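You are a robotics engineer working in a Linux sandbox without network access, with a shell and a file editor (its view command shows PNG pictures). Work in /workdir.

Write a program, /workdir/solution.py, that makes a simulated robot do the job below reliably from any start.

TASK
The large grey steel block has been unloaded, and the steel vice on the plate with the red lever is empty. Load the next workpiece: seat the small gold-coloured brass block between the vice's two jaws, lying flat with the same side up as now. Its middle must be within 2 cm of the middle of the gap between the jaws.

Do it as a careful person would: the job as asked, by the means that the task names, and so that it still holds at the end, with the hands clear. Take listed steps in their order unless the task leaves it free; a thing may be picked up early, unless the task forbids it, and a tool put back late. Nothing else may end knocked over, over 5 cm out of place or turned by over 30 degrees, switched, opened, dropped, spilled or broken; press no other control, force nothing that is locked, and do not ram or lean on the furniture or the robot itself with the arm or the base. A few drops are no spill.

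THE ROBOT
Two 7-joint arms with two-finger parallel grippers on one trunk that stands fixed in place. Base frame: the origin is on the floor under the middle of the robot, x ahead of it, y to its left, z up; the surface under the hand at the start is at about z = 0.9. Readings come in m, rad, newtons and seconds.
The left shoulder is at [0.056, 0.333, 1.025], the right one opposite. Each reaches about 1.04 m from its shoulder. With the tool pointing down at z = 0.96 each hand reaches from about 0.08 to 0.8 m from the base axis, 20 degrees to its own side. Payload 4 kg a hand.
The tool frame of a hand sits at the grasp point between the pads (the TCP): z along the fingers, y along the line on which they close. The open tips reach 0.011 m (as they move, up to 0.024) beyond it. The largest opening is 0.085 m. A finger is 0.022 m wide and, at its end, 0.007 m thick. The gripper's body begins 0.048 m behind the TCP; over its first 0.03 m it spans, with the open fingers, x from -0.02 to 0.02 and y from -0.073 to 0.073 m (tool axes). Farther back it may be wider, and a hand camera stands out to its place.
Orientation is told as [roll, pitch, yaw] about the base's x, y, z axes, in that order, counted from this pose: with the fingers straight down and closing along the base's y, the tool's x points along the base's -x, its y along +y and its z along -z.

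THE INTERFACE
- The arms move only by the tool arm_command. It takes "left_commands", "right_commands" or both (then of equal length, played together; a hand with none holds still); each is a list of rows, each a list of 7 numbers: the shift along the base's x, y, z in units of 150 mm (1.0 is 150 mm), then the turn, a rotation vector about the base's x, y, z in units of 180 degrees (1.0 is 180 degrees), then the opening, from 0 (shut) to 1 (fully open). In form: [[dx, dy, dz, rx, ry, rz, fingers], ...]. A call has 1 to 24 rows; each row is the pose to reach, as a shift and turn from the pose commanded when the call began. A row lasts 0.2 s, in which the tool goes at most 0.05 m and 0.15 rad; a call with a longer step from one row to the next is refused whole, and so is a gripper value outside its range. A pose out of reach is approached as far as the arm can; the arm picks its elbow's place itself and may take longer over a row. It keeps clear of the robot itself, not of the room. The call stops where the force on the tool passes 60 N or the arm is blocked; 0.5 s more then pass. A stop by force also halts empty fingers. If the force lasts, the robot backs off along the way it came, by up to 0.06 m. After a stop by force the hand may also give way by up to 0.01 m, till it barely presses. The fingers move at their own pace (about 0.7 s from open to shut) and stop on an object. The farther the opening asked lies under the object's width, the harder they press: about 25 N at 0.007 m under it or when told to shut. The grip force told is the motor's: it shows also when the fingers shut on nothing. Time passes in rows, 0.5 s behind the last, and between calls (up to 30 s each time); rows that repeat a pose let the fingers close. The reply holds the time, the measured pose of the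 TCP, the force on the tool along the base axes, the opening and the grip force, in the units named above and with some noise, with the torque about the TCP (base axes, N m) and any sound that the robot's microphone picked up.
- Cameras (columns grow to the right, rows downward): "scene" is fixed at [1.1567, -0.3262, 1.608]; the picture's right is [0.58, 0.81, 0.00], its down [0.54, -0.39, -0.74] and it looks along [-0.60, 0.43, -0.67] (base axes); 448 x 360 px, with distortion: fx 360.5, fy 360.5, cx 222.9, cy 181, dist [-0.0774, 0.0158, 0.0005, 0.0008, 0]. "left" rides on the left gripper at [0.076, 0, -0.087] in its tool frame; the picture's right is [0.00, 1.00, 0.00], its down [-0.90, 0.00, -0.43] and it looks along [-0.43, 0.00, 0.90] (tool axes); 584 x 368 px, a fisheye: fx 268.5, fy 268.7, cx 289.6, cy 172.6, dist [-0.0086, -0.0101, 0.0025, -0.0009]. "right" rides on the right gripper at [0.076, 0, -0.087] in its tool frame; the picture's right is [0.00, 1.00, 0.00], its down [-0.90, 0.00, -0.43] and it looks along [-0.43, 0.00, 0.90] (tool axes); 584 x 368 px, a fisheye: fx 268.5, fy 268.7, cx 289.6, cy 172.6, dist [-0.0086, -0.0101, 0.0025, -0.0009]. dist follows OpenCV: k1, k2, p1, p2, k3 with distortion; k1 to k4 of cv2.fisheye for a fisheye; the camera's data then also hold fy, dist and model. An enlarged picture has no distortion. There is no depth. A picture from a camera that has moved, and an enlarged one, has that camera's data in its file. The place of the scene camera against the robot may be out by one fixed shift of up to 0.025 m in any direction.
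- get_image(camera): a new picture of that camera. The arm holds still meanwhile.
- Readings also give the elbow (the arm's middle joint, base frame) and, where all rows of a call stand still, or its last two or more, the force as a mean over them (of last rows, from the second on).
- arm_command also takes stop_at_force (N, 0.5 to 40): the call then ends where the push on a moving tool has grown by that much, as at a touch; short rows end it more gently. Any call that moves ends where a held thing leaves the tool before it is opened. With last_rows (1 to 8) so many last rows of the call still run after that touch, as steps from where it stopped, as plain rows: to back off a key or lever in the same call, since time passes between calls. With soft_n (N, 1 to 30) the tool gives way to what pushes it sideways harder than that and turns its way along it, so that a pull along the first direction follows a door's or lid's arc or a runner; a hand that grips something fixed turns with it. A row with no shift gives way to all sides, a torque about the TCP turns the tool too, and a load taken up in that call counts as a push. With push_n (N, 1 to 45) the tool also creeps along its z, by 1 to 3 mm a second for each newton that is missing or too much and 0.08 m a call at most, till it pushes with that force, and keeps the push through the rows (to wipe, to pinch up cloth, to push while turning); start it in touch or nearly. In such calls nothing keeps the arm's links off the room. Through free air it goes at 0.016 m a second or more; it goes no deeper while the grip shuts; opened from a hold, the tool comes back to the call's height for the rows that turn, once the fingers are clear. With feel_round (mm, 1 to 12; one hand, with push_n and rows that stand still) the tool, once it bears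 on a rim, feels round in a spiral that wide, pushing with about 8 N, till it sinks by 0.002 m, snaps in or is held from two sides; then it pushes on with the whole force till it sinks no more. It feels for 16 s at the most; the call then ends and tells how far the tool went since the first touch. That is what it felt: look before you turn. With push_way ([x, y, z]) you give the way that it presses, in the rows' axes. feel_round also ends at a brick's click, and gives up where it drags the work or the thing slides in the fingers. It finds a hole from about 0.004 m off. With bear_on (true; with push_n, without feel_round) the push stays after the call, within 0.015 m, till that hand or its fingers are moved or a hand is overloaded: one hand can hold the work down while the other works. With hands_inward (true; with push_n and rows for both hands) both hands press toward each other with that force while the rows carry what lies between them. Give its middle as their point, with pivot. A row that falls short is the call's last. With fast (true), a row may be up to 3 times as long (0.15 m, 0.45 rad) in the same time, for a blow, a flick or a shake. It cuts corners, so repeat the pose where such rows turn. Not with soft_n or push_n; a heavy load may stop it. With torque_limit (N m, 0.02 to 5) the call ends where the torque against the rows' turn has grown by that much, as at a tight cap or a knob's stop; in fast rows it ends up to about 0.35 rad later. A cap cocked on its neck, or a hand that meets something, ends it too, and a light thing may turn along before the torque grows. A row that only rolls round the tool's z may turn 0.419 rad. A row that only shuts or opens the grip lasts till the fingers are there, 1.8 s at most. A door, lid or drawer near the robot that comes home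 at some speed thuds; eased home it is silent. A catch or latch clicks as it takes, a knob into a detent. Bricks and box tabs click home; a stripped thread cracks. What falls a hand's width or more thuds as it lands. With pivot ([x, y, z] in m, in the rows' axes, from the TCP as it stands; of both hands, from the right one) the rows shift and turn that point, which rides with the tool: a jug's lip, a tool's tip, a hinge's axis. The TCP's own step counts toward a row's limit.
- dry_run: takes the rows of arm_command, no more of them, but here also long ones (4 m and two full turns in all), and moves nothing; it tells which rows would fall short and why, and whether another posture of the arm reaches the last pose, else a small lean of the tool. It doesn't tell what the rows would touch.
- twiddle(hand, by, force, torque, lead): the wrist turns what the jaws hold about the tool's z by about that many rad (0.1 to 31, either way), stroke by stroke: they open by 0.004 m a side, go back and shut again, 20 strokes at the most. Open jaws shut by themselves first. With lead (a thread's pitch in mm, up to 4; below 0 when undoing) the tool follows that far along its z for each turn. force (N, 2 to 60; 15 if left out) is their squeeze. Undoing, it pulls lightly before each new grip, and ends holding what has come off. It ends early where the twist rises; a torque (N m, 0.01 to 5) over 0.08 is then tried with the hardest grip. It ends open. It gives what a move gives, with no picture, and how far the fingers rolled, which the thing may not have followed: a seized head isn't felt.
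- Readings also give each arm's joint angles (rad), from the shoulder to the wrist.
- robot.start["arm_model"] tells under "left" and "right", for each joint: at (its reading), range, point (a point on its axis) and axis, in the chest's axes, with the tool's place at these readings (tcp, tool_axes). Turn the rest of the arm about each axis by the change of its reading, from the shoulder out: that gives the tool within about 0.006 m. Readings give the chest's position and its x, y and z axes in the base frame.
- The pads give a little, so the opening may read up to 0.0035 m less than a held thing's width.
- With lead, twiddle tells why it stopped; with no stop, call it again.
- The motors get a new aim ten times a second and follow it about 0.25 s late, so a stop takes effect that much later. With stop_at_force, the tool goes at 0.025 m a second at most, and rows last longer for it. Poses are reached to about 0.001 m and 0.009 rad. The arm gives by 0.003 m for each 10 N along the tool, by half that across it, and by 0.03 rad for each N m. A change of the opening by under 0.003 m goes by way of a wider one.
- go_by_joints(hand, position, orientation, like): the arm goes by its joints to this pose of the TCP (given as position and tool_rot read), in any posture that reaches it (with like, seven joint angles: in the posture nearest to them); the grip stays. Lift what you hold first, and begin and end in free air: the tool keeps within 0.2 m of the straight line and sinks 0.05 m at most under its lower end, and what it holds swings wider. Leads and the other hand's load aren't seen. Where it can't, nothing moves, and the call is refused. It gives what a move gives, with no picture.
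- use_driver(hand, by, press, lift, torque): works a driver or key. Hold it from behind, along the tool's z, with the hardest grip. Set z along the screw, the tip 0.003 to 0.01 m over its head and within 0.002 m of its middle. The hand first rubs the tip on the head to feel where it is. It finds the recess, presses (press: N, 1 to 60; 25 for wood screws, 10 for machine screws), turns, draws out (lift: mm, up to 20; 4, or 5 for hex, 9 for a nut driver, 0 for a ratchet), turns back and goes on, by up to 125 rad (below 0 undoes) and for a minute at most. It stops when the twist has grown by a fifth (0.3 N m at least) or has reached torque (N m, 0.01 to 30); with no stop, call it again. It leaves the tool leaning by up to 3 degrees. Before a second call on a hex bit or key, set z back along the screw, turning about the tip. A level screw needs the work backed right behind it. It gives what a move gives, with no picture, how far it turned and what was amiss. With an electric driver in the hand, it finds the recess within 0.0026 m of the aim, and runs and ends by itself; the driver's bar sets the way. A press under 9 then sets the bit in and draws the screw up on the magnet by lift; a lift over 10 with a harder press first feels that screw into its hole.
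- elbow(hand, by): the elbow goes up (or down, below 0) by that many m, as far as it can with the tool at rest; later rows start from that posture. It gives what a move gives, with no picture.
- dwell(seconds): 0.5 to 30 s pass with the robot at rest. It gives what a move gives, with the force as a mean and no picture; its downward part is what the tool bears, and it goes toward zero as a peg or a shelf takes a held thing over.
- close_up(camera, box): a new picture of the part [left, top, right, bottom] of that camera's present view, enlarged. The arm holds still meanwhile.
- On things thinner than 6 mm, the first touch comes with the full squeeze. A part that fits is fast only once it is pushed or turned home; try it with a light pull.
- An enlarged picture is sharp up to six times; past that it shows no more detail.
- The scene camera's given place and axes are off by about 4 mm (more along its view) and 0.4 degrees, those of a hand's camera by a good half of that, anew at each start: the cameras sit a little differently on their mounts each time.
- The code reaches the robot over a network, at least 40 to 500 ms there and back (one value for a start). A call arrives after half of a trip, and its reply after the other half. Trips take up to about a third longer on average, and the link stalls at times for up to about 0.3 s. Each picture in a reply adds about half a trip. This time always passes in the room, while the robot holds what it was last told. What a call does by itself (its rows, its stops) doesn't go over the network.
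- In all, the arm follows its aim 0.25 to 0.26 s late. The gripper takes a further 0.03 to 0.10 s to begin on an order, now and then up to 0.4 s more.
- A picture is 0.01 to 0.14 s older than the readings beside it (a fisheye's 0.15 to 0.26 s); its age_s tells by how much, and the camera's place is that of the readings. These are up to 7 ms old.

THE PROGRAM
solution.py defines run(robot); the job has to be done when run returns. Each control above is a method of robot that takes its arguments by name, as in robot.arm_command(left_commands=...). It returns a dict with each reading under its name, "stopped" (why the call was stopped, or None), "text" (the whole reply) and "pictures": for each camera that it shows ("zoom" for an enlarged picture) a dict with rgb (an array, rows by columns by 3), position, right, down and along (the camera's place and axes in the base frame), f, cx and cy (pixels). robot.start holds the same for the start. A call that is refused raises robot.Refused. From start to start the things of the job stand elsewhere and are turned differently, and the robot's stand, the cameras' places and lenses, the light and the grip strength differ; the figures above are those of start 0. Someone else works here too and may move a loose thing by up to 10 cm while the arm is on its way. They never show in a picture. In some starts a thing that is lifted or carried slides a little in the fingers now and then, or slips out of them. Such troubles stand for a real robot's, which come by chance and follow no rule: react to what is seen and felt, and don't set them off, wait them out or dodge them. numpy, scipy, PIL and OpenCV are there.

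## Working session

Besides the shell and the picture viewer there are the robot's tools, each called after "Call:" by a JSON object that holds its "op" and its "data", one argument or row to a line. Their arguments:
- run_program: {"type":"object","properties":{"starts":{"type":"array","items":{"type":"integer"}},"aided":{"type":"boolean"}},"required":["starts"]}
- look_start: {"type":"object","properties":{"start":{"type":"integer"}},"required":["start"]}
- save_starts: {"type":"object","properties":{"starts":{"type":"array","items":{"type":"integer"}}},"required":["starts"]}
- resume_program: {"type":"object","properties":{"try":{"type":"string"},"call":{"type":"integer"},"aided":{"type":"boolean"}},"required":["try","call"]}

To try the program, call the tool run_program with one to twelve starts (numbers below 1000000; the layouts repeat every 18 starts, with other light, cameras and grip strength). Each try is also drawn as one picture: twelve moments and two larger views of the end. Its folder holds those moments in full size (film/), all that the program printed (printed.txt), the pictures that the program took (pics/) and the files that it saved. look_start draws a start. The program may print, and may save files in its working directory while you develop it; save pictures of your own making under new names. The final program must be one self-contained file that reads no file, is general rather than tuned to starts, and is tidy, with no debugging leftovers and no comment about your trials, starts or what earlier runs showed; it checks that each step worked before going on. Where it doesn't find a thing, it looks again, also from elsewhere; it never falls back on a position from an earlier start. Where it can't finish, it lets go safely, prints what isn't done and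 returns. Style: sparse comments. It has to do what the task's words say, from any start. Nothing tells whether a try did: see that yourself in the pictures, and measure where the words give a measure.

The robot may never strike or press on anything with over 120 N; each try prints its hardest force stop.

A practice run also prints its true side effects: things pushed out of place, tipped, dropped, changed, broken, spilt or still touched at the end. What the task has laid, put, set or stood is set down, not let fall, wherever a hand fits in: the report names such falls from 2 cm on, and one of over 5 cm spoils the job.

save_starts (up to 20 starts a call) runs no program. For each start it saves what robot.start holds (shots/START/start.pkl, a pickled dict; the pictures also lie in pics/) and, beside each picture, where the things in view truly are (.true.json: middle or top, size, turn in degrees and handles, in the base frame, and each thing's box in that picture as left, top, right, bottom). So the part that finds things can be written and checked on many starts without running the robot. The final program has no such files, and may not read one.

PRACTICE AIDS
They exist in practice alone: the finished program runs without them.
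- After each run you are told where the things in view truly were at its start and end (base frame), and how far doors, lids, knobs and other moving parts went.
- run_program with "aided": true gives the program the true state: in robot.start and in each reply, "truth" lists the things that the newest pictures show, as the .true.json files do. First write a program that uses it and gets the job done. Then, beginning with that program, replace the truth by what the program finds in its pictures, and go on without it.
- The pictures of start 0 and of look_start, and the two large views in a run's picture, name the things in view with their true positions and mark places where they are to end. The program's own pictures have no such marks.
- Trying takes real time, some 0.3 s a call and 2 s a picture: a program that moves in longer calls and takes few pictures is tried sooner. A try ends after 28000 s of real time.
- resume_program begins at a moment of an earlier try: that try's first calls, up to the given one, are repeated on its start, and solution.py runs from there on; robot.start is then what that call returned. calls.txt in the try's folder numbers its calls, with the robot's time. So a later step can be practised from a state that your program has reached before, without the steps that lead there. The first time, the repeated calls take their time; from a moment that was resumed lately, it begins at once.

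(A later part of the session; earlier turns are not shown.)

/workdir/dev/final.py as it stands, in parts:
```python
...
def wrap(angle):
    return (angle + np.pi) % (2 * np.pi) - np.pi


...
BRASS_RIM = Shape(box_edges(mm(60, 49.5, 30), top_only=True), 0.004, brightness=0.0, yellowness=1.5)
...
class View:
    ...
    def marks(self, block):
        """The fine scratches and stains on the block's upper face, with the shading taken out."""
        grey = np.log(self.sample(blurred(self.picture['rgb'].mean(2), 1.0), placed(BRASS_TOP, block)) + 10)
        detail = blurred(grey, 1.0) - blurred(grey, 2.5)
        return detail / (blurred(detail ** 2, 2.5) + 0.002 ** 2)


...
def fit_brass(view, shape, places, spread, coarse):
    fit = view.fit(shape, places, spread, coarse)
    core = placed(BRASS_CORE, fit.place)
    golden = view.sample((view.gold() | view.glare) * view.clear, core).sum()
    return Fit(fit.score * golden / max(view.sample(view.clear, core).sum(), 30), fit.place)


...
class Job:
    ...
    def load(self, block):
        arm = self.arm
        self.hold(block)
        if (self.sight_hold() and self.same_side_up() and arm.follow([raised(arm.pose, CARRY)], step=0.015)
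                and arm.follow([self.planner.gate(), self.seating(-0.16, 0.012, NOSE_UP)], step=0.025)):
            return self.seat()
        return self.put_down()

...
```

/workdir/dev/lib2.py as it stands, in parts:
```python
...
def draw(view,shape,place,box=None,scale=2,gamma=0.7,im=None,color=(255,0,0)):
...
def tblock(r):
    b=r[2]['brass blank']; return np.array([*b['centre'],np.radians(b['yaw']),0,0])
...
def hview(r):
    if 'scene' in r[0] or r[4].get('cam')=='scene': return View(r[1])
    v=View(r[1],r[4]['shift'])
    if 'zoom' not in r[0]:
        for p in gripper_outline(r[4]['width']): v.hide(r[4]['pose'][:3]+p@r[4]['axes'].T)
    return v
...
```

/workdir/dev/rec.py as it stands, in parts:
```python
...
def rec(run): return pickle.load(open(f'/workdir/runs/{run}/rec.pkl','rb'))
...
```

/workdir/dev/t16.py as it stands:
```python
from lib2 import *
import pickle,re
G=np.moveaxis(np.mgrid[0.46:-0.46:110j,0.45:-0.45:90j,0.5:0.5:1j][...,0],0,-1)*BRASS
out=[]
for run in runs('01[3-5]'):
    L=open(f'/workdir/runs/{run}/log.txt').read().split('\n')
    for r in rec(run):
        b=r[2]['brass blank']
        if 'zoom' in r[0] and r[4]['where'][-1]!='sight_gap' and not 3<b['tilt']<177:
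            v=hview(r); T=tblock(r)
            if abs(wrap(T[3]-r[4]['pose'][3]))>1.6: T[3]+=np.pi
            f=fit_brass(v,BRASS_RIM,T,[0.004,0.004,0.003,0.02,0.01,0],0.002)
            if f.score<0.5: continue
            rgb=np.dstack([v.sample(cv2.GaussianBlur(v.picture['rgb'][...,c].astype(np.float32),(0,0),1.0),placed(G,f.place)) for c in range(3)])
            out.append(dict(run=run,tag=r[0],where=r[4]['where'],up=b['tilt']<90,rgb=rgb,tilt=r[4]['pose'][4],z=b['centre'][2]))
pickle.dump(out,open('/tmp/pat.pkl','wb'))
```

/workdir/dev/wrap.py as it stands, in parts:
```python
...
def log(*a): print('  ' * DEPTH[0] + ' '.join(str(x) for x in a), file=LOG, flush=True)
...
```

```bash
cd /workdir/dev; grep -nE "PIC|plan Plan|take|stopped|likeness|same_side|< spot|go_|elb|sight_hold" /workdir/runs/016_start43/log.txt | sed -E 's/q \[[^]]*\]//; s/np.float64//g; s/array//g; s/  +/ /g' | cut -c1-190 | head -150
```

```text
4: #3 t=15.5 go_ 0 [0.3596 0.1005 1.2199] [0. 0.152 3.14 ] F [0.1, 0.3, 0.9] w 0.0854 
8: #5 PIC left [0.483, 0.178, 0.915] -23.0 0
12: #7 PIC left [0.483, 0.178, 0.915] -23.0 0
16: #9 PIC left [0.483, 0.178, 0.915] -23.0 0
17: #10 PIC scene [0.483, 0.178, 0.915] -23.0 0
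30: #12 PIC zoom [0.483, 0.178, 0.915] -23.0 0
34: #14 PIC zoom [0.483, 0.178, 0.915] -23.0 0
39: < plan Plan(cost=(0.22914182129909377), pick=([ 0.4839, 0.1777, 0.924 , -1.9857, 0. ]), put=([ 0.5995, 0.0189, 0.924 , -1.9041, 0. ]), width=(0.06)) 
45: #17 PIC left [0.483, 0.178, 0.915] -23.0 0
51: < spot [0.4833 0.1783 0.9144 2.7374 0. 0. ] 
52: > take [ 0.4833 0.1783 0.924 -1.975 0. ] 0.06
54: #19 t=47.1 arm 12 [0.4833 0.1785 0.9408] [0. 0. 1.166] F [-0.6, 0.4, 0.9] w 0.0854 stopped in row 8 (left hand): the force on the tool changed by as much as was asked; the c
55: < take False 
62: #22 PIC left [0.409, 0.187, 0.915] -24.0 0
68: < spot [0.4097 0.1883 0.9133 2.7183 0. 0. ] 
73: < plan Plan(cost=(1.140813458666965), pick=([ 0.4097, 0.1883, 0.924 , -0.4232, 0. ]), put=([ 0.5995, 0.0189, 0.924 , -0.3333, 0. ]), width=(0.05)) 
78: #24 PIC left [0.409, 0.187, 0.915] -24.0 0
84: < spot [0.4096 0.1877 0.9142 2.7224 0. 0. ] 
85: > take [ 0.4096 0.1877 0.924 -0.4192 0. ] 0.05
87: < take False 
94: #28 PIC left [0.409, 0.187, 0.915] -24.0 0
100: < spot [0.4095 0.1877 0.9132 2.726 0. 0. ] 
105: < plan Plan(cost=(1.0774513881452665), pick=([ 0.4095, 0.1877, 0.924 , -0.4156, 0. ]), put=([ 0.5995, 0.0189, 0.924 , -0.3333, 0. ]), width=(0.05)) 
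110: #30 PIC left [0.409, 0.187, 0.915] -24.0 0
116: < spot [0.4096 0.1876 0.9142 2.7245 0. 0. ] 
117: > take [ 0.4096 0.1876 0.924 -0.4171 0. ] 0.05
119: < take False 
126: #34 PIC left [0.409, 0.187, 0.915] -24.0 0
132: < spot [0.4095 0.1878 0.9131 2.7241 0. 0. ] 
137: < plan Plan(cost=(1.076304142135059), pick=([ 0.4095, 0.1878, 0.924 , -0.4175, 0. ]), put=([ 0.5995, 0.0189, 0.924 , -0.3333, 0. ]), width=(0.05)) 
142: #36 PIC left [0.409, 0.187, 0.915] -24.0 0
148: < spot [0.4092 0.1875 0.9144 2.7254 0. 0. ] 
149: > take [ 0.4092 0.1875 0.924 -0.4162 0. ] 0.05
151: #38 t=79.5 arm 12 [0.4086 0.186 0.9517] [ 0. -0.007 2.725] F [1.3, -1.2, 0.2] w 0.0743 stopped in row 5 (left hand): the force on the tool changed by as much as was asked; the c
152: < take False 
159: #41 PIC left [0.409, 0.187, 0.915] -24.0 0
165: < spot [0.41 0.1873 0.9139 2.7263 0. 0. ] 
170: < plan Plan(cost=(1.043694195911704), pick=([ 0.41 , 0.1873, 0.924 , -0.4153, 0. ]), put=([ 0.5995, 0.0189, 0.924 , -0.3333, 0. ]), width=(0.05)) 
175: #43 PIC left [0.409, 0.187, 0.915] -24.0 0
181: < spot [0.4094 0.1877 0.9142 2.7288 0. 0. ] 
182: > take [ 0.4094 0.1877 0.924 -0.4128 0. ] 0.05
184: < take False 
191: #47 PIC left [0.409, 0.187, 0.915] -24.0 0
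197: < spot [0.4093 0.1875 0.9134 2.7256 0. 0. ] 
202: < plan Plan(cost=(1.0792178797982526), pick=([ 0.4093, 0.1875, 0.924 , -0.416 , 0. ]), put=([ 0.5995, 0.0189, 0.924 , -0.3333, 0. ]), width=(0.05)) 
207: #49 PIC left [0.409, 0.187, 0.915] -24.0 0
213: < spot [0.4094 0.1876 0.9142 2.7242 0. 0. ] 
214: > take [ 0.4094 0.1876 0.924 -0.4174 0. ] 0.05
216: < take False 
223: #53 PIC left [0.409, 0.187, 0.915] -24.0 0
229: < spot [0.4094 0.188 0.9136 2.7236 0. 0. ] 
234: < plan Plan(cost=(1.086950246849714), pick=([ 0.4094, 0.188 , 0.924 , -0.418 , 0. ]), put=([ 0.5995, 0.0189, 0.924 , -0.3333, 0. ]), width=(0.05)) 
239: #55 PIC left [0.409, 0.187, 0.915] -24.0 0
245: < spot [0.4094 0.1875 0.9141 2.7248 0. 0. ] 
246: > take [ 0.4094 0.1875 0.924 -0.4168 0. ] 0.05
248: < take False 
255: #59 PIC left [0.409, 0.187, 0.915] -24.0 0
261: < spot [0.4094 0.1876 0.9134 2.7263 0. 0. ] 
266: < plan Plan(cost=(1.0784533562333625), pick=([ 0.4094, 0.1876, 0.924 , -0.4153, 0. ]), put=([ 0.5995, 0.0189, 0.924 , -0.3333, 0. ]), width=(0.05)) 
271: #61 PIC left [0.409, 0.187, 0.915] -24.0 0
277: < spot [0.4096 0.1877 0.9141 2.7234 0. 0. ] 
278: > take [ 0.4096 0.1877 0.924 -0.4182 0. ] 0.05
280: #63 t=119.6 arm 12 [0.4094 0.1878 0.9585] [ 0. -0.009 2.726] F [3.2, -1.3, -0.8] w 0.0742 stopped in row 3 (left hand): the force on the tool changed by as much as was asked; the c
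281: < take False 
288: #66 PIC left [0.409, 0.187, 0.915] -24.0 0
294: < spot [0.41 0.1873 0.9142 2.7267 0. 0. ] 
299: < plan Plan(cost=(1.0447695814876736), pick=([ 0.41 , 0.1873, 0.924 , -0.4149, 0. ]), put=([ 0.5995, 0.0189, 0.924 , -0.3333, 0. ]), width=(0.05)) 
304: #68 PIC left [0.409, 0.187, 0.915] -24.0 0
310: < spot [0.4093 0.1875 0.9142 2.7277 0. 0. ] 
311: > take [ 0.4093 0.1875 0.924 -0.4139 0. ] 0.05
313: < take False 
320: #72 PIC left [0.409, 0.187, 0.915] -24.0 0
326: < spot [0.4097 0.1874 0.9136 2.7227 0. 0. ] 
331: < plan Plan(cost=(1.059810745276081), pick=([ 0.4097, 0.1874, 0.924 , -0.4189, 0. ]), put=([ 0.5995, 0.0189, 0.924 , -0.3333, 0. ]), width=(0.05)) 
336: #74 PIC left [0.409, 0.187, 0.915] -24.0 0
342: < spot [0.4097 0.1876 0.9144 2.7253 0. 0. ] 
343: > take [ 0.4097 0.1876 0.924 -0.4163 0. ] 0.05
345: < take False 
352: #78 PIC left [0.409, 0.187, 0.915] -24.0 0
358: < spot [0.4097 0.1875 0.913 2.7283 0. 0. ] 
363: < plan Plan(cost=(1.0618419185012946), pick=([ 0.4097, 0.1875, 0.924 , -0.4133, 0. ]), put=([ 0.5995, 0.0189, 0.924 , -0.3333, 0. ]), width=(0.05)) 
368: #80 PIC left [0.409, 0.187, 0.915] -24.0 0
374: < spot [0.4095 0.1876 0.9145 2.7276 0. 0. ] 
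375: > take [ 0.4095 0.1876 0.924 -0.414 0. ] 0.05
377: #82 t=149.2 arm 11 [0.4092 0.1868 0.9567] [ 0. -0.007 2.726] F [3.3, -1.5, 0.0] w 0.0746 stopped in row 3 (left hand): the force on the tool changed by as much as was asked; the c
378: < take False 
385: #85 PIC left [0.409, 0.187, 0.915] -24.0 0
391: < spot [0.4104 0.1877 0.9141 2.7289 0. 0. ] 
396: < plan Plan(cost=(1.0353970294696255), pick=([ 0.4104, 0.1877, 0.924 , -0.4127, 0. ]), put=([ 0.5995, 0.0189, 0.924 , -0.3333, 0. ]), width=(0.05)) 
401: #87 PIC left [0.409, 0.187, 0.915] -24.0 0
407: < spot [0.4094 0.1876 0.9145 2.7259 0. 0. ] 
408: > take [ 0.4094 0.1876 0.924 -0.4157 0. ] 0.05
410: < take False 
417: #91 PIC left [0.409, 0.187, 0.915] -24.0 0
423: < spot [0.4093 0.1877 0.9126 2.7251 0. 0. ] 
428: < plan Plan(cost=(1.084854924331567), pick=([ 0.4093, 0.1877, 0.924 , -0.4165, 0. ]), put=([ 0.5995, 0.0189, 0.924 , -0.3333, 0. ]), width=(0.05)) 
433: #93 PIC left [0.409, 0.187, 0.915] -24.0 0
439: < spot [0.4093 0.1877 0.9144 2.7253 0. 0. ] 
440: > take [ 0.4093 0.1877 0.924 -0.4163 0. ] 0.05
444: < take True 
449: #99 t=181.8 arm 20 [0.5981 0.0182 0.9242] [0. 0.015 2.807] F [1.1, -0.6, -5.2] w 0.0501 stopped in row 16 (left hand): the force on the tool changed by as much as was asked; the 
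454: #102 PIC left [0.599, 0.018, 0.915] -19.0 0
460: < spot [0.5988 0.018 0.9133 2.8059 0. 0. ] 
465: < plan Plan(cost=(0.22914182129909377), pick=([ 0.5956, 0.0191, 0.9239, -0.3357, 0.9774]), put=None, width=(0.05)) 
470: #104 PIC left [0.599, 0.018, 0.915] -19.0 0
481: < spot [0.5988 0.0181 0.9138 2.8046 0. 0. ] 
482: > take [ 0.5957 0.0192 0.9239 -0.337 0.9774] 0.05
486: < take True 
488: > sight_hold
489: #108 PIC zoom [0.599, 0.018, 0.915] -19.0 0
491: < sight_hold True off [-290.8752 -81.7829 -112.7392] pitch 0.34 level 56.7
492: > same_side_up
493: = likeness 1.0
494: < same_side_up True 
496: #110 t=203.6 arm 15 [0.7454 0.0532 1.0496] [0.004 1.018 2.843] F [0.9, 0.5, 0.2] w 0.0 stopped in row 15 (left hand): the held thing left the tool; the commanded pose is now the
503: #112 PIC left [0.783, 0.036, 0.915] -24.0 0
516: < spot [0.7835 0.0363 0.9154 2.7266 0. 0. ] 
522: < plan Plan(cost=(2.210723398344384), pick=([ 0.7805, 0.0376, 0.9239, -0.4149, 0.9774]), put=None, width=(0.05)) 
527: #114 PIC left [0.783, 0.036, 0.915] -24.0 0
538: < spot [0.7833 0.0362 0.9142 2.7294 0. 0. ] 
539: > take [ 0.7802 0.0375 0.9239 -0.4122 0.9774] 0.05
543: < take True 
545: > sight_hold
546: #118 PIC zoom [0.783, 0.036, 0.915] -24.0 0
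548: < sight_hold True off [-122.2693 -3.9919 -112.3653] pitch -0.01 level 55.7
549: > same_side_up
550: = likeness 0.23684676
551: < same_side_up False 
554: #119 t=222.2 arm 9 [0.7813 0.0368 0.9244] [0.002 0.976 2.735] F [-0.5, -0.1, -0.7] w 0.0501 stopped in row 6 (left hand): the force on the tool changed by as much as was asked; the c
559: #122 PIC left [0.784, 0.036, 0.915] -23.0 0
570: < spot [0.784 0.0364 0.9128 2.7349 0. 3.1416] 
576: < plan Plan(cost=(2.3763867098097102), pick=([ 0.7825, 0.037 , 0.9267, -0.4066, 0.4189]), put=([ 0.5424, 0.0401, 0.9267, -1.3805, 0.4189]), width=(0.05)) 
581: #124 PIC left [0.784, 0.036, 0.915] -23.0 0
587: < spot [0.7841 0.0359 0.9151 2.7296 0. 3.1416] 
588: > take [ 0.7827 0.0365 0.9267 -0.4119 0.4189] 0.05
592: < take True 
597: #130 t=251.1 arm 18 [0.5421 0.0395 0.9313] [0. 0.415 1.763] F [0.3, 0.7, -5.5] w 0.0502 stopped in row 11 (left hand): the force on the tool changed by as much as was asked; the 
602: #133 PIC left [0.542, 0.038, 0.915] -79.0 0
608: < spot [0.5426 0.0382 0.9131 1.7626 0. 3.1416] 
613: < plan Plan(cost=(0.8317973333368014), pick=([ 0.5412, 0.0455, 0.9267, -1.3789, -0.4887]), put=([ 0.5412, 0.0455, 0.9226, -1.3789, 1.0821]), width=(0.05)) 
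618: #135 PIC left [0.542, 0.038, 0.915] -79.0 0
624: < spot [0.5425 0.039 0.9139 1.7607 0. 3.1416] 
625: > take [ 0.5411 0.0462 0.9267 -1.3809 -0.4887] 0.05
629: < take True 
635: #142 t=280.9 arm 17 [0.541 0.0451 0.9232] [-0.004 1.086 1.759] F [0.1, 0.4, -4.4] w 0.0501 stopped in row 12 (left hand): the force on the tool changed by as much as was asked; the 
640: #145 PIC left [0.543, 0.033, 0.93] -75.0 90
649: < spot [0.5444 0.0337 0.9284 4.9082 1.5708 0. ] 
654: < plan Plan(cost=(0.8947419841922398), pick=([0.5435, 0.0336, 0.9358, 0.1958, 0.2094]), put=([0.555 , 0.0761, 0.9358, 0.1903, 0.2094]), width=(0.03)) 
659: #147 PIC left [0.543, 0.033, 0.93] -75.0 90
665: < spot [0.5435 0.0331 0.9299 4.9194 1.5708 0. ] 
```

View /workdir/runs/016_start43/film.png

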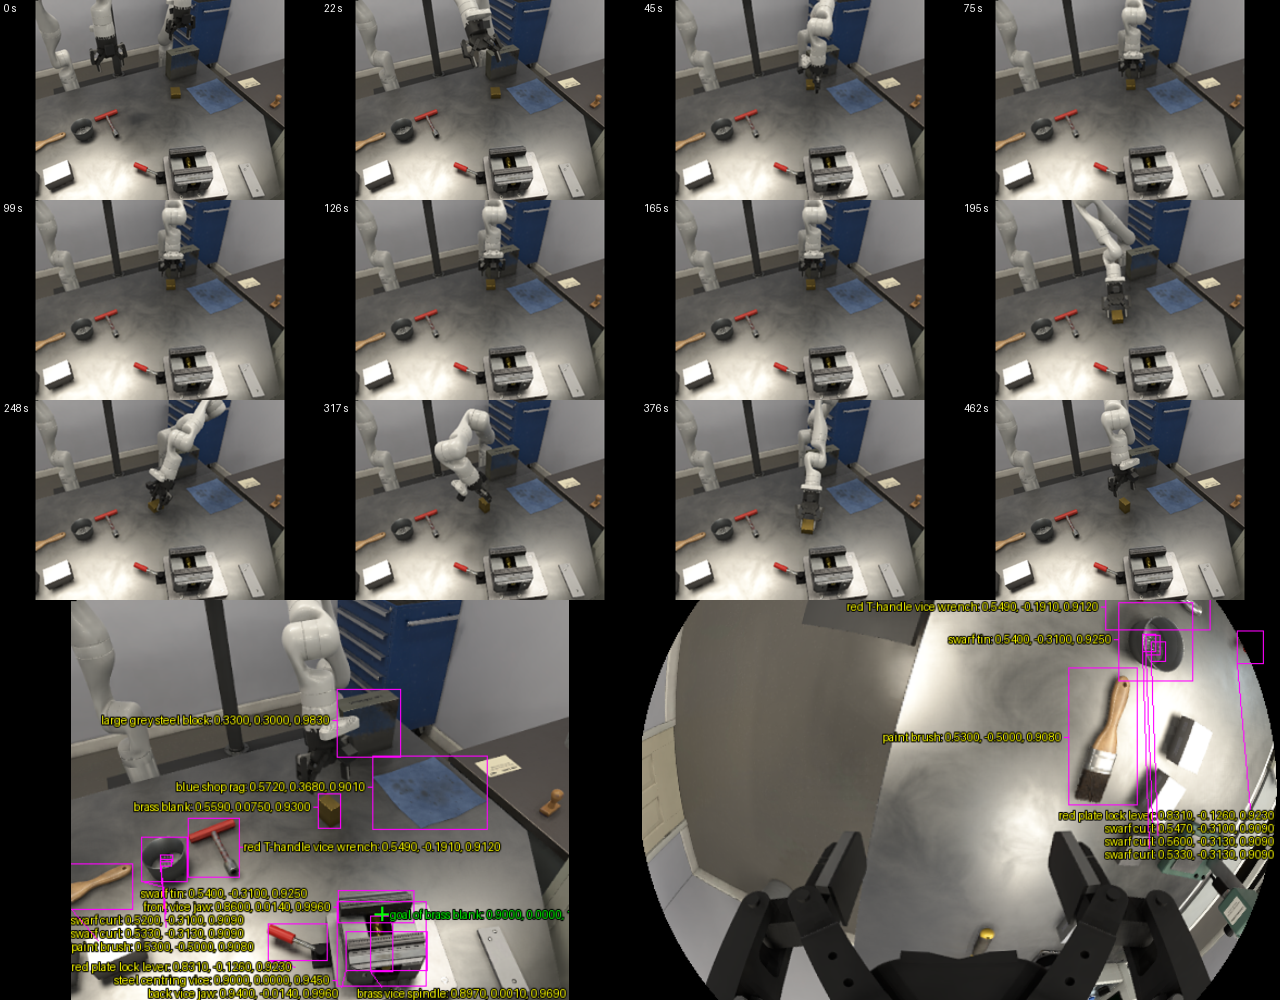

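```bash
cd /workdir/dev; sed -n '36,125p' /workdir/runs/016_start43/log.txt | grep -v fit_brass | sed -E 's/np.float64//g; s/array//g; s/  +/ /g' | cut -c1-250; grep -n "^2[5-6]\b\|^19\b\|^18\b" /workdir/runs/016_start43/calls.txt | cut -c1-400
```

```text
< measure_vice None 
> fetch [0.4839 0.1777 0.9148 2.7267 0. 0. ]
 > plan [0.4839 0.1777 0.9148 2.7267 0. 0. ]
 < plan Plan(cost=(0.22914182129909377), pick=([ 0.4839, 0.1777, 0.924 , -1.9857, 0. ]), put=([ 0.5995, 0.0189, 0.924 , -1.9041, 0. ]), width=(0.06)) 
 > travel [ 0.4839 0.1777 0.984 -1.9857 0. ] 0.08399999999999999
 #15 t=37.6 arm 10 [0.7347 0.0566 1.0953] [-0.002 0.977 2.836] q [ 0.541 0.463 0.173 1.55 0.162 0.166 -0.269] F [0.6, 0.4, -0.8] w 0.0854 
 #16 t=42.4 arm 21 [0.4844 0.1781 0.985 ] [-0.003 0. 1.157] q [-0.194 0.52 -0.836 1.553 0.401 1.244 1.278] F [0.2, -0.3, -0.7] w 0.0854 
 < travel None 
 > spot
 #17 PIC left [0.483, 0.178, 0.915] -23.0 0
 > oriented
 < oriented [0.4833 0.1783 0.9144 2.7374 0. 0. ] 
 < spot [0.4833 0.1783 0.9144 2.7374 0. 0. ] 
 > take [ 0.4833 0.1783 0.924 -1.975 0. ] 0.06
 #18 t=45.0 arm 3 [0.4815 0.177 0.9596] [0.005 0. 1.168] q [-0.178 0.546 -0.817 1.602 0.421 1.183 1.244] F [-0.4, -0.3, -0.8] w 0.0854 
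 #19 t=47.1 arm 12 [0.4833 0.1785 0.9408] [0. 0. 1.166] q [-0.175 0.565 -0.801 1.637 0.44 1.127 1.234] F [-0.6, 0.4, 0.9] w 0.0854 stopped in row 8 (left hand): the force on the tool changed by as much as was asked; the c
 < take False 
 > put_down
 > let_go
 #20 t=48.0 arm 1 [0.4842 0.1777 0.9409] [-0.003 0. 1.168] q [-0.173 0.565 -0.801 1.637 0.442 1.126 1.232] F [-0.2, 0.7, -0.2] w 0.0854 
 #21 t=49.1 arm 3 [0.4849 0.1774 1.0012] [-0.005 0. 1.168] q [-0.19 0.503 -0.834 1.518 0.382 1.285 1.286] F [-0.7, 0.0, 0.0] w 0.0854 
 < let_go None 
 > spot
 #22 PIC left [0.409, 0.187, 0.915] -24.0 0
 > oriented
 < oriented [0.4097 0.1883 0.9133 2.7183 0. 0. ] 
 < spot [0.4097 0.1883 0.9133 2.7183 0. 0. ] 
 < put_down [0.4097 0.1883 0.9133 2.7183 0. 0. ] 
< fetch [0.4097 0.1883 0.9133 2.7183 0. 0. ] 
> fetch [0.4097 0.1883 0.9133 2.7183 0. 0. ]
 > plan [0.4097 0.1883 0.9133 2.7183 0. 0. ]
 < plan Plan(cost=(1.140813458666965), pick=([ 0.4097, 0.1883, 0.924 , -0.4232, 0. ]), put=([ 0.5995, 0.0189, 0.924 , -0.3333, 0. ]), width=(0.05)) 
 > travel [ 0.4097 0.1883 0.984 -0.4232 0. ] 0.07400000000000001
 #23 t=55.9 arm 18 [0.4094 0.19 0.983 ] [0.006 0. 2.715] q [-0.019 0.269 -0.494 1.796 0.134 1.11 -0.094] F [0.7, 1.0, 0.7] w 0.0747 
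 < travel None 
 > spot
 #24 PIC left [0.409, 0.187, 0.915] -24.0 0
 > oriented
 < oriented [0.4096 0.1877 0.9142 2.7224 0. 0. ] 
 < spot [0.4096 0.1877 0.9142 2.7224 0. 0. ] 
 > take [ 0.4096 0.1877 0.924 -0.4192 0. ] 0.05
 #25 t=58.5 arm 3 [0.4082 0.1912 0.9816] [ 0. -0.021 2.719] q [-0.009 0.284 -0.489 1.782 0.145 1.133 -0.106] F [-11.2, 9.6, 46.4] w 0.0747 
 < take False 
 > put_down
 > let_go
 #26 t=60.1 arm 1 [0.4092 0.1908 0.9811] [ 0.002 -0.025 2.719] q [-0.005 0.288 -0.487 1.778 0.143 1.134 -0.106] F [0.2, 0.3, -0.1] w 0.0853 
 #27 t=61.3 arm 3 [0.4107 0.1866 1.0207] [0.002 0.002 2.728] q [-0.01 0.234 -0.49 1.709 0.115 1.227 -0.093] F [0.3, -1.2, -0.3] w 0.0853 
 < let_go None 
 > spot
 #28 PIC left [0.409, 0.187, 0.915] -24.0 0
 > oriented
 < oriented [0.4095 0.1877 0.9132 2.726 0. 0. ] 
 < spot [0.4095 0.1877 0.9132 2.726 0. 0. ] 
 < put_down [0.4095 0.1877 0.9132 2.726 0. 0. ] 
< fetch [0.4095 0.1877 0.9132 2.726 0. 0. ] 
> fetch [0.4095 0.1877 0.9132 2.726 0. 0. ]
 > plan [0.4095 0.1877 0.9132 2.726 0. 0. ]
 < plan Plan(cost=(1.0774513881452665), pick=([ 0.4095, 0.1877, 0.924 , -0.4156, 0. ]), put=([ 0.5995, 0.0189, 0.924 , -0.3333, 0. ]), width=(0.05)) 
 > travel [ 0.4095 0.1877 0.984 -0.4156 0. ] 0.07400000000000001
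 #29 t=65.6 arm 6 [0.408 0.1882 0.983 ] [-0.007 0. 2.719] q [ 0.005 0.267 -0.483 1.798 0.145 1.112 -0.115] F [-0.6, 0.2, 1.1] w 0.0743 
 < travel None 
 > spot
 #30 PIC left [0.409, 0.187, 0.915] -24.0 0
 > oriented
 < oriented [0.4096 0.1876 0.9142 2.7245 0. 0. ] 
 < spot [0.4096 0.1876 0.9142 2.7245 0. 0. ] 
 > take [ 0.4096 0.1876 0.924 -0.4171 0. ] 0.05
 #31 t=68.2 arm 3 [0.407 0.1884 0.9817] [-0.002 -0.019 2.726] q [ 0.009 0.283 -0.478 1.784 0.141 1.129 -0.119] F [-14.4, 10.6, 50.5] w 0.0743 
 < take False 
 > put_down
 > let_go
 #32 t=69.9 arm 1 [0.4079 0.1878 0.9809] [-0.002 -0.026 2.726] q [ 0.014 0.286 -0.476 1.78 0.143 1.136 -0.12 ] F [2.6, -1.9, -1.7] w 0.0852 
 #33 t=71.1 arm 3 [0.4103 0.1885 1.0209] [ 0.007 -0.002 2.726] q [-0.01 0.234 -0.48 1.707 0.106 1.232 -0.079] F [-0.6, 0.5, -0.5] w 0.0852 
 < let_go None 
 > spot
18:18 45.0 s arm_command
19:19 47.1 s arm_command
25:25 58.5 s arm_command
26:26 60.1 s arm_command
```

```bash
cd /workdir/dev; sed -n '645,$p' /workdir/runs/016_start43/log.txt | grep -E "PIC|plan Plan|< take|stopped|likeness|same_side|< spot|go_|elb|sight_hold" | sed -E 's/np.float64//g; s/array//g; s/  +/ /g' | cut -c1-230
```

```text
 < spot [0.5444 0.0337 0.9284 4.9082 1.5708 0. ] 
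 < plan Plan(cost=(0.8947419841922398), pick=([0.5435, 0.0336, 0.9358, 0.1958, 0.2094]), put=([0.555 , 0.0761, 0.9358, 0.1903, 0.2094]), width=(0.03)) 
 #147 PIC left [0.543, 0.033, 0.93] -75.0 90
 < spot [0.5435 0.0331 0.9299 4.9194 1.5708 0. ] 
 < take True 
 #154 t=306.9 arm 14 [0.5562 0.0758 0.9361] [-0.003 0.208 -2.951] q [ 0.581 0.571 0.052 1.461 0.136 0.962 -0.799] F [-0.2, 1.2, -5.8] w 0.0303 stopped in row 4 (left hand): the force on the tool changed by as much as was asked; th
 #157 PIC left [0.556, 0.076, 0.93] 157.0 90
 < spot [0.5559 0.0755 0.9297 4.9125 1.5708 0. ] 
 < plan Plan(cost=(0.9246457356899519), pick=([ 0.5574, 0.0681, 0.9367, -1.3707, -0.4887]), put=([ 0.5574, 0.0681, 0.9226, -1.3707, 1.0821]), width=(0.05)) 
 #159 PIC left [0.556, 0.076, 0.93] 157.0 90
 < spot [0.5559 0.0766 0.9294 4.905 1.5708 0. ] 
 < take True 
 #166 t=335.4 arm 18 [0.5573 0.0689 0.9235] [0. 1.087 1.774] q [-0.668 1.121 -1.14 1.848 -0.33 0.337 1.716] F [0.0, 0.2, -3.6] w 0.0501 stopped in row 12 (left hand): the force on the tool changed by as much as was asked; the 
 #169 PIC left [0.559, 0.06, 0.915] 102.0 180
 < spot [0.5596 0.0594 0.9137 1.7754 0. 0. ] 
 < plan Plan(cost=(0.22914182129909377), pick=([ 0.5594, 0.0603, 0.9258, -1.3662, 0.2094]), put=([ 0.6685, 0.0375, 0.9258, -0.5833, 0.2094]), width=(0.05)) 
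 #171 PIC left [0.559, 0.06, 0.915] 102.0 180
 < spot [0.5595 0.0599 0.9143 1.7636 0. 0. ] 
 < take True 
 #177 t=359.4 arm 18 [0.6695 0.037 0.9254] [-0.002 0.209 2.555] q [ 0.358 0.834 -0.175 1.004 0.115 1.103 0.084] F [0.8, 0.0, -4.3] w 0.0499 stopped in row 14 (left hand): the force on the tool changed by as much as was asked; the 
 #180 PIC left [0.671, 0.036, 0.915] 147.0 180
 < spot [0.6712 0.0364 0.913 2.5547 0. 0. ] 
 < plan Plan(cost=(0.22914182129909377), pick=([ 0.6684, 0.0382, 0.9239, -0.5869, 0.9774]), put=None, width=(0.05)) 
 #182 PIC left [0.671, 0.036, 0.915] 147.0 180
 < spot [0.6712 0.0361 0.9133 2.5564 0. 0. ] 
 < take True 
 > sight_hold
 #186 PIC zoom [0.671, 0.036, 0.915] 146.0 180
 < sight_hold True off [-228.6834 -40.7151 -112.5626] pitch 0.33 level 56.4
 > same_side_up
 = likeness 0.092449024
 < same_side_up False 
 #187 t=376.0 arm 9 [0.6677 0.0382 0.9248] [-0.003 0.981 2.546] q [ 0.112 0.681 -0.36 1.922 0.091 -0.384 0.211] F [0.2, 0.3, 0.6] w 0.05 stopped in row 5 (left hand): the force on the tool changed by as much as was asked; the c
 #190 PIC left [0.671, 0.036, 0.915] 146.0 180
 < spot [0.6715 0.0364 0.9128 2.554 0. 3.1416] 
 < plan Plan(cost=(0.8320309147658855), pick=([ 0.6708, 0.0368, 0.9258, -0.5876, 0.2094]), put=([ 0.5426, 0.0393, 0.9258, -1.3805, 0.2094]), width=(0.05)) 
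 #192 PIC left [0.671, 0.036, 0.915] 146.0 180
 < spot [0.671 0.0362 0.9139 2.5541 0. 3.1416] 
 < take True 
 #198 t=403.4 arm 18 [0.5424 0.0389 0.9248] [0. 0.209 1.761] q [ 0.185 0.663 -0.459 1.414 0.145 0.979 0.771] F [1.2, 0.4, -5.5] w 0.0499 stopped in row 14 (left hand): the force on the tool changed by as much as was asked; the 
 #201 PIC left [0.542, 0.038, 0.915] 101.0 180
 < spot [0.5433 0.0382 0.9148 1.7557 0. 3.1416] 
 < plan Plan(cost=(0.8306931962107517), pick=([ 0.542 , 0.0455, 0.9267, -1.3859, -0.4887]), put=([ 0.542 , 0.0455, 0.9226, -1.3859, 1.0821]), width=(0.05)) 
 #203 PIC left [0.542, 0.038, 0.915] 101.0 180
 < spot [0.5424 0.039 0.9139 1.7587 0. 3.1416] 
 < take True 
 #210 t=432.8 arm 17 [0.5434 0.0456 0.9278] [0. 1.087 1.756] q [-0.642 1.138 -1.192 1.876 -0.194 0.283 1.571] F [-1.4, 0.0, -4.3] w 0.05 stopped in row 10 (left hand): the force on the tool changed by as much as was asked; the 
 #213 PIC left [0.546, 0.031, 0.93] 89.0 90
 < spot [0.5473 0.0308 0.9277 4.9033 1.5708 0. ] 
 < plan Plan(cost=(0.8947419841922398), pick=([0.5464, 0.0306, 0.9358, 0.1909, 0.2094]), put=([0.555 , 0.0761, 0.9358, 0.1903, 0.2094]), width=(0.03)) 
 #215 PIC left [0.546, 0.031, 0.93] 89.0 90
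 < spot [0.5461 0.0303 0.9297 4.9069 1.5708 0. ] 
 < take True 
 #221 t=456.8 arm 15 [0.556 0.075 0.9585] [ 0.005 0.209 -2.948] q [ 0.881 0.581 0.555 1.443 -0.206 1.021 -0.531] F [1.4, -0.5, -1.1] w 0.03 stopped in row 4 (left hand): the force on the tool changed by as much as was asked; the c
 #224 PIC left [0.559, 0.075, 0.93] -64.0 90
 < spot [0.5593 0.075 0.9302 4.9206 1.5708 0. ] 
```

```bash
cd /workdir/dev; grep find_steel /workdir/runs/016*/log.txt; cat rec.py; cat > t22.py <<'EOF'
from lib2 import *
ims=[]
for r in rec('016_start43'):
    if r[4]['where'][-2:]==['load','sight_hold']:
        v=hview(r); T=tblock(r)
        if abs(wrap(T[3]-r[4]['pose'][3]))>1.6: T[3]+=np.pi
        f=fit_brass(v,BRASS_RIM,T,[0.004,0.004,0.003,0.02,0.01,0],0.002)
        m=v.marks(f.place)
        a=cv2.resize(draw(v,BRASS_RIM,f.place,scale=1),(450,450))
        b=cv2.resize(np.clip(128+m/m.std()*45,0,255).astype(np.uint8),(550,450))
        ims.append(np.hstack([a,np.dstack([b]*3)])); print(r[0],v.picture['rgb'].shape,f)
cv2.imwrite('/tmp/m.png',np.vstack(ims)[...,::-1])
EOF
python t22.py
```

```text
/workdir/runs/016_start37/log.txt:  = find_steel 0.63 [0.3797 0.2961 0.9764 1.5743 0.     0.    ]
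/workdir/runs/016_start39/log.txt:  = find_steel 0.57 [0.3326 0.304  0.9834 1.5738 0.     0.    ]
/workdir/runs/016_start41/log.txt:  = find_steel 0.57 [0.3292 0.3007 0.9821 1.5736 0.     0.    ]
/workdir/runs/016_start42/log.txt:  = find_steel 0.59 [0.3286 0.3044 0.9783 1.5784 0.     0.    ]
/workdir/runs/016_start43/log.txt:  = find_steel 0.59 [0.3304 0.3025 0.9793 1.5659 0.     0.    ]
/workdir/runs/016_start44/log.txt:  = find_steel 0.61 [0.3321 0.25   0.9881 1.5739 0.     0.    ]
import pickle, numpy as np, cv2
def rec(run): return pickle.load(open(f'/workdir/runs/{run}/rec.pkl','rb'))
def sheet(ims,out,cols=3,scale=1.0):
    ims=[cv2.resize(i,None,fx=scale,fy=scale,interpolation=cv2.INTER_AREA) for i in ims]
    h=max(i.shape[0] for i in ims); w=max(i.shape[1] for i in ims)
    m=np.zeros((h*((len(ims)+cols-1)//cols),w*min(cols,len(ims)),3),np.uint8)
    for k,i in enumerate(ims): m[h*(k//cols):h*(k//cols)+i.shape[0],w*(k%cols):w*(k%cols)+i.shape[1]]=i
    cv2.imwrite(out,m[:,:,::-1])
def last(R,tag): return [r for r in R if r[0]==tag][-1]
108_zoom (584, 584, 3) Fit(score=np.float32(0.793409), place=array([ 0.6 ,  0.02,  0.91, -0.34,  0.  ,  0.  ]))
118_zoom (584, 584, 3) Fit(score=np.float32(0.79584855), place=array([ 0.78,  0.04,  0.91, -0.41, -0.  ,  0.  ]))
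186_zoom (584, 584, 3) Fit(score=np.float32(0.78330505), place=array([0.67, 0.04, 0.91, 5.7 , 0.  , 0.  ]))
```

View /tmp/m.png

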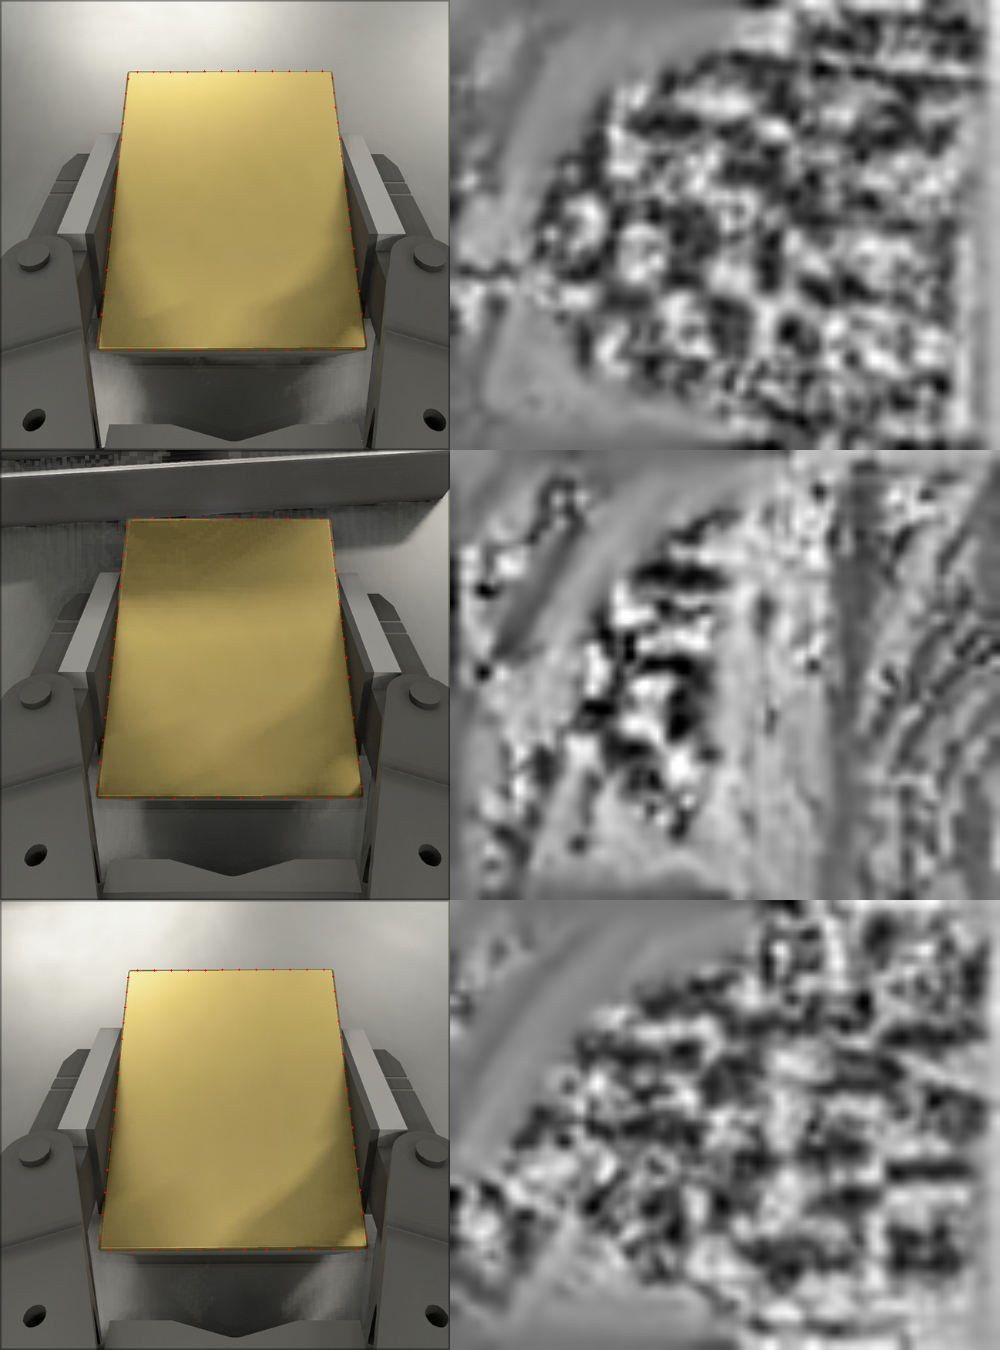

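```bash
cd /workdir/dev; export OMP_NUM_THREADS=1 OPENBLAS_NUM_THREADS=1; sed -i "s/runs('01\[3-5\]')/runs('01[3-9]')/" t16.py; python t16.py; cat > t23.py <<'EOF'
import pickle,numpy as np,cv2,itertools
from multiprocessing import Pool
np.set_printoptions(precision=2,suppress=True,linewidth=200)
D=pickle.load(open('/tmp/pat.pkl','rb'))
B=lambda a,s:cv2.GaussianBlur(a,(0,0),s)
A=[d for d in D if d['where'][-2:]==['load','sight_hold']]
print(len(D),len(A),sum(not d['up'] for d in A))
def det(d,s1,s2):
    g=np.log(d['rgb'].mean(2)+10); return B(g,s1)-B(g,s2)
def score(a,b,w,eps,pw,zs):
    best=-9
    ea=B(a*a,w)
    for bb in (b,np.ascontiguousarray(b[::-1,::-1])):
        eb=B(bb*bb,w); W=(ea+eb+2*eps**2)**-pw
        x,y=(a*np.sqrt(W)).astype(np.float32),(bb*np.sqrt(W)).astype(np.float32)
        c=cv2.matchTemplate(x,y[2:-2,2:-2].copy(),cv2.TM_CCOEFF_NORMED).max()
        if zs:
            e=B(x*x,w)*B(y*y,w); n=np.sqrt(e).sum()**2/e.sum()/e.size
            c*=np.sqrt(n)
        best=max(best,c)
    return best
def job(p):
    s1,s2,w,eps,pw,zs=p
    M=[det(d,s1,s2) for d in A]; same=[];diff=[];hard=None
    for i,j in itertools.combinations(range(len(A)),2):
        c=score(M[i],M[j],w,eps,pw,zs); (same if A[i]['up']==A[j]['up'] else diff).append(c)
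        if (i+j)%3==0: diff.append(score(M[i],np.ascontiguousarray(M[j][:,::-1]),w,eps,pw,zs))
    same=np.array(same);diff=np.array(diff); th=np.percentile(diff,98)
    return (same<th).mean(),np.percentile(same,1)/th,p,np.percentile(same,[0,1,5,50]),np.percentile(diff,[50,90,98,100])
if __name__=='__main__':
    cv2.setNumThreads(1)
    P=[p for p in itertools.product((0.7,1,1.5),(2,3),(2,3.5),(0.001,0.002),(1,2,3),(0,1))]
    with Pool(2) as pool: res=pool.map(job,P)
    for r in sorted(res,key=lambda r:-r[1])[:20]: print('%.3f %.2f'%r[:2],*r[2:])
EOF
time python t23.py
```

```text
148 36 5
0.000 2.04 (0.7, 2, 3.5, 0.002, 3, 0) [0.25 0.27 0.3  0.4 ] [0.07 0.11 0.13 0.17]
0.000 1.99 (0.7, 2, 3.5, 0.001, 2, 0) [0.23 0.25 0.28 0.38] [0.07 0.11 0.12 0.17]
0.000 1.97 (1, 2, 3.5, 0.002, 3, 0) [0.27 0.29 0.32 0.46] [0.08 0.13 0.15 0.19]
0.000 1.95 (1, 2, 3.5, 0.001, 2, 0) [0.25 0.27 0.3  0.44] [0.08 0.12 0.14 0.18]
0.000 1.89 (0.7, 2, 3.5, 0.002, 3, 1) [0.16 0.18 0.2  0.31] [0.06 0.08 0.09 0.12]
0.000 1.87 (0.7, 2, 3.5, 0.001, 2, 1) [0.16 0.18 0.19 0.3 ] [0.06 0.08 0.09 0.11]
0.000 1.85 (0.7, 2, 3.5, 0.002, 2, 0) [0.21 0.23 0.26 0.4 ] [0.07 0.11 0.12 0.14]
0.000 1.84 (1.5, 2, 3.5, 0.001, 3, 0) [0.28 0.31 0.34 0.51] [0.09 0.14 0.17 0.22]
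0.000 1.81 (0.7, 2, 2, 0.002, 3, 0) [0.2  0.21 0.24 0.34] [0.07 0.1  0.12 0.16]
0.000 1.77 (1, 2, 3.5, 0.001, 2, 1) [0.18 0.19 0.22 0.35] [0.06 0.1  0.11 0.13]
0.000 1.74 (0.7, 2, 2, 0.001, 2, 0) [0.18 0.19 0.23 0.31] [0.06 0.1  0.11 0.15]
0.000 1.72 (1, 2, 3.5, 0.002, 3, 1) [0.18 0.2  0.23 0.37] [0.06 0.1  0.11 0.13]
0.000 1.68 (0.7, 2, 3.5, 0.002, 2, 1) [0.16 0.18 0.21 0.33] [0.06 0.09 0.1  0.12]
0.000 1.67 (1, 2, 3.5, 0.001, 3, 0) [0.24 0.27 0.31 0.43] [0.08 0.13 0.16 0.2 ]
0.000 1.67 (1, 2, 3.5, 0.001, 3, 1) [0.16 0.18 0.2  0.3 ] [0.06 0.09 0.11 0.13]
0.000 1.67 (1, 2, 2, 0.001, 2, 0) [0.2  0.21 0.25 0.37] [0.07 0.11 0.13 0.17]
0.000 1.65 (1, 2, 2, 0.002, 3, 0) [0.2  0.22 0.27 0.4 ] [0.08 0.12 0.13 0.17]
0.000 1.64 (0.7, 3, 3.5, 0.002, 2, 0) [0.24 0.27 0.29 0.45] [0.09 0.14 0.16 0.2 ]
0.000 1.61 (0.7, 2, 3.5, 0.001, 3, 0) [0.2  0.23 0.26 0.36] [0.07 0.12 0.14 0.19]
0.000 1.59 (0.7, 2, 3.5, 0.001, 3, 1) [0.13 0.15 0.17 0.25] [0.05 0.08 0.09 0.11]
real	1m28.818s
user	2m52.754s
sys	0m0.118s
```

```bash
cd /workdir/dev; export OMP_NUM_THREADS=1 OPENBLAS_NUM_THREADS=1; sed -i 's/itertools.product((0.7,1,1.5),(2,3),(2,3.5),(0.001,0.002),(1,2,3),(0,1))/itertools.product((0.7,1),(1.4,2),(3.5,5,7),(0.0007,0.0015,0.003),(2,3,4),(0,))/' t23.py; python t23.py | head -14
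```

```text
148 36 5
0.000 2.15 (0.7, 1.4, 5, 0.0015, 3, 0) [0.22 0.23 0.26 0.34] [0.06 0.09 0.11 0.14]
0.000 2.11 (0.7, 1.4, 3.5, 0.0015, 3, 0) [0.2  0.21 0.23 0.32] [0.06 0.08 0.1  0.13]
0.000 2.11 (0.7, 2, 3.5, 0.003, 4, 0) [0.26 0.28 0.31 0.42] [0.08 0.11 0.13 0.17]
0.000 2.10 (1, 1.4, 3.5, 0.0007, 3, 0) [0.23 0.26 0.29 0.38] [0.07 0.11 0.12 0.15]
0.000 2.09 (1, 1.4, 5, 0.0007, 3, 0) [0.26 0.28 0.33 0.42] [0.08 0.11 0.13 0.16]
0.000 2.08 (0.7, 1.4, 5, 0.0007, 2, 0) [0.2  0.22 0.25 0.33] [0.06 0.09 0.11 0.13]
0.000 2.07 (0.7, 1.4, 3.5, 0.0007, 2, 0) [0.18 0.2  0.22 0.3 ] [0.06 0.08 0.1  0.12]
0.000 2.06 (0.7, 1.4, 7, 0.0015, 3, 0) [0.22 0.24 0.27 0.36] [0.07 0.1  0.12 0.14]
0.000 2.06 (1, 1.4, 7, 0.0007, 3, 0) [0.27 0.3  0.33 0.46] [0.08 0.12 0.15 0.16]
0.000 2.05 (0.7, 2, 5, 0.003, 3, 0) [0.27 0.29 0.31 0.45] [0.08 0.12 0.14 0.16]
0.000 2.05 (0.7, 2, 5, 0.003, 4, 0) [0.28 0.3  0.35 0.46] [0.08 0.12 0.15 0.18]
0.000 2.03 (1, 1.4, 5, 0.0015, 4, 0) [0.24 0.26 0.28 0.42] [0.07 0.11 0.13 0.15]
0.000 2.03 (0.7, 2, 5, 0.0007, 2, 0) [0.23 0.28 0.32 0.43] [0.08 0.12 0.14 0.17]
```

```bash
cd /workdir/runs/016_start43; ls film | head -20; python - <<'EOF'
import cv2,glob,numpy as np
fs=sorted(glob.glob('film/*'))
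ims=[cv2.imread(f) for f in fs]
print([i.shape for i in ims])
def crop(i,box):
    h,w=i.shape[:2]; l,t,r,b=[int(v) for v in (box[0]*w,box[1]*h,box[2]*w,box[3]*h)]
    return cv2.resize(i[t:b,l:r],(420,560),interpolation=cv2.INTER_CUBIC)
out=np.hstack([crop(ims[0],(.12,0,.45,.5)),crop(ims[2],(.42,0.1,.72,.6)),crop(ims[11],(.35,0.1,.7,.65))])
cv2.imwrite('/tmp/g.png',out)
EOF
```

```text
00_0s.png
01_22s.png
02_45s.png
03_75s.png
04_99s.png
05_126s.png
06_165s.png
07_195s.png
08_248s.png
09_317s.png
10_376s.png
11_462s.png
[(400, 640, 3), (400, 640, 3), (400, 640, 3), (400, 640, 3), (400, 640, 3), (400, 640, 3), (400, 640, 3), (400, 640, 3), (400, 640, 3), (400, 640, 3), (400, 640, 3), (400, 640, 3)]
```

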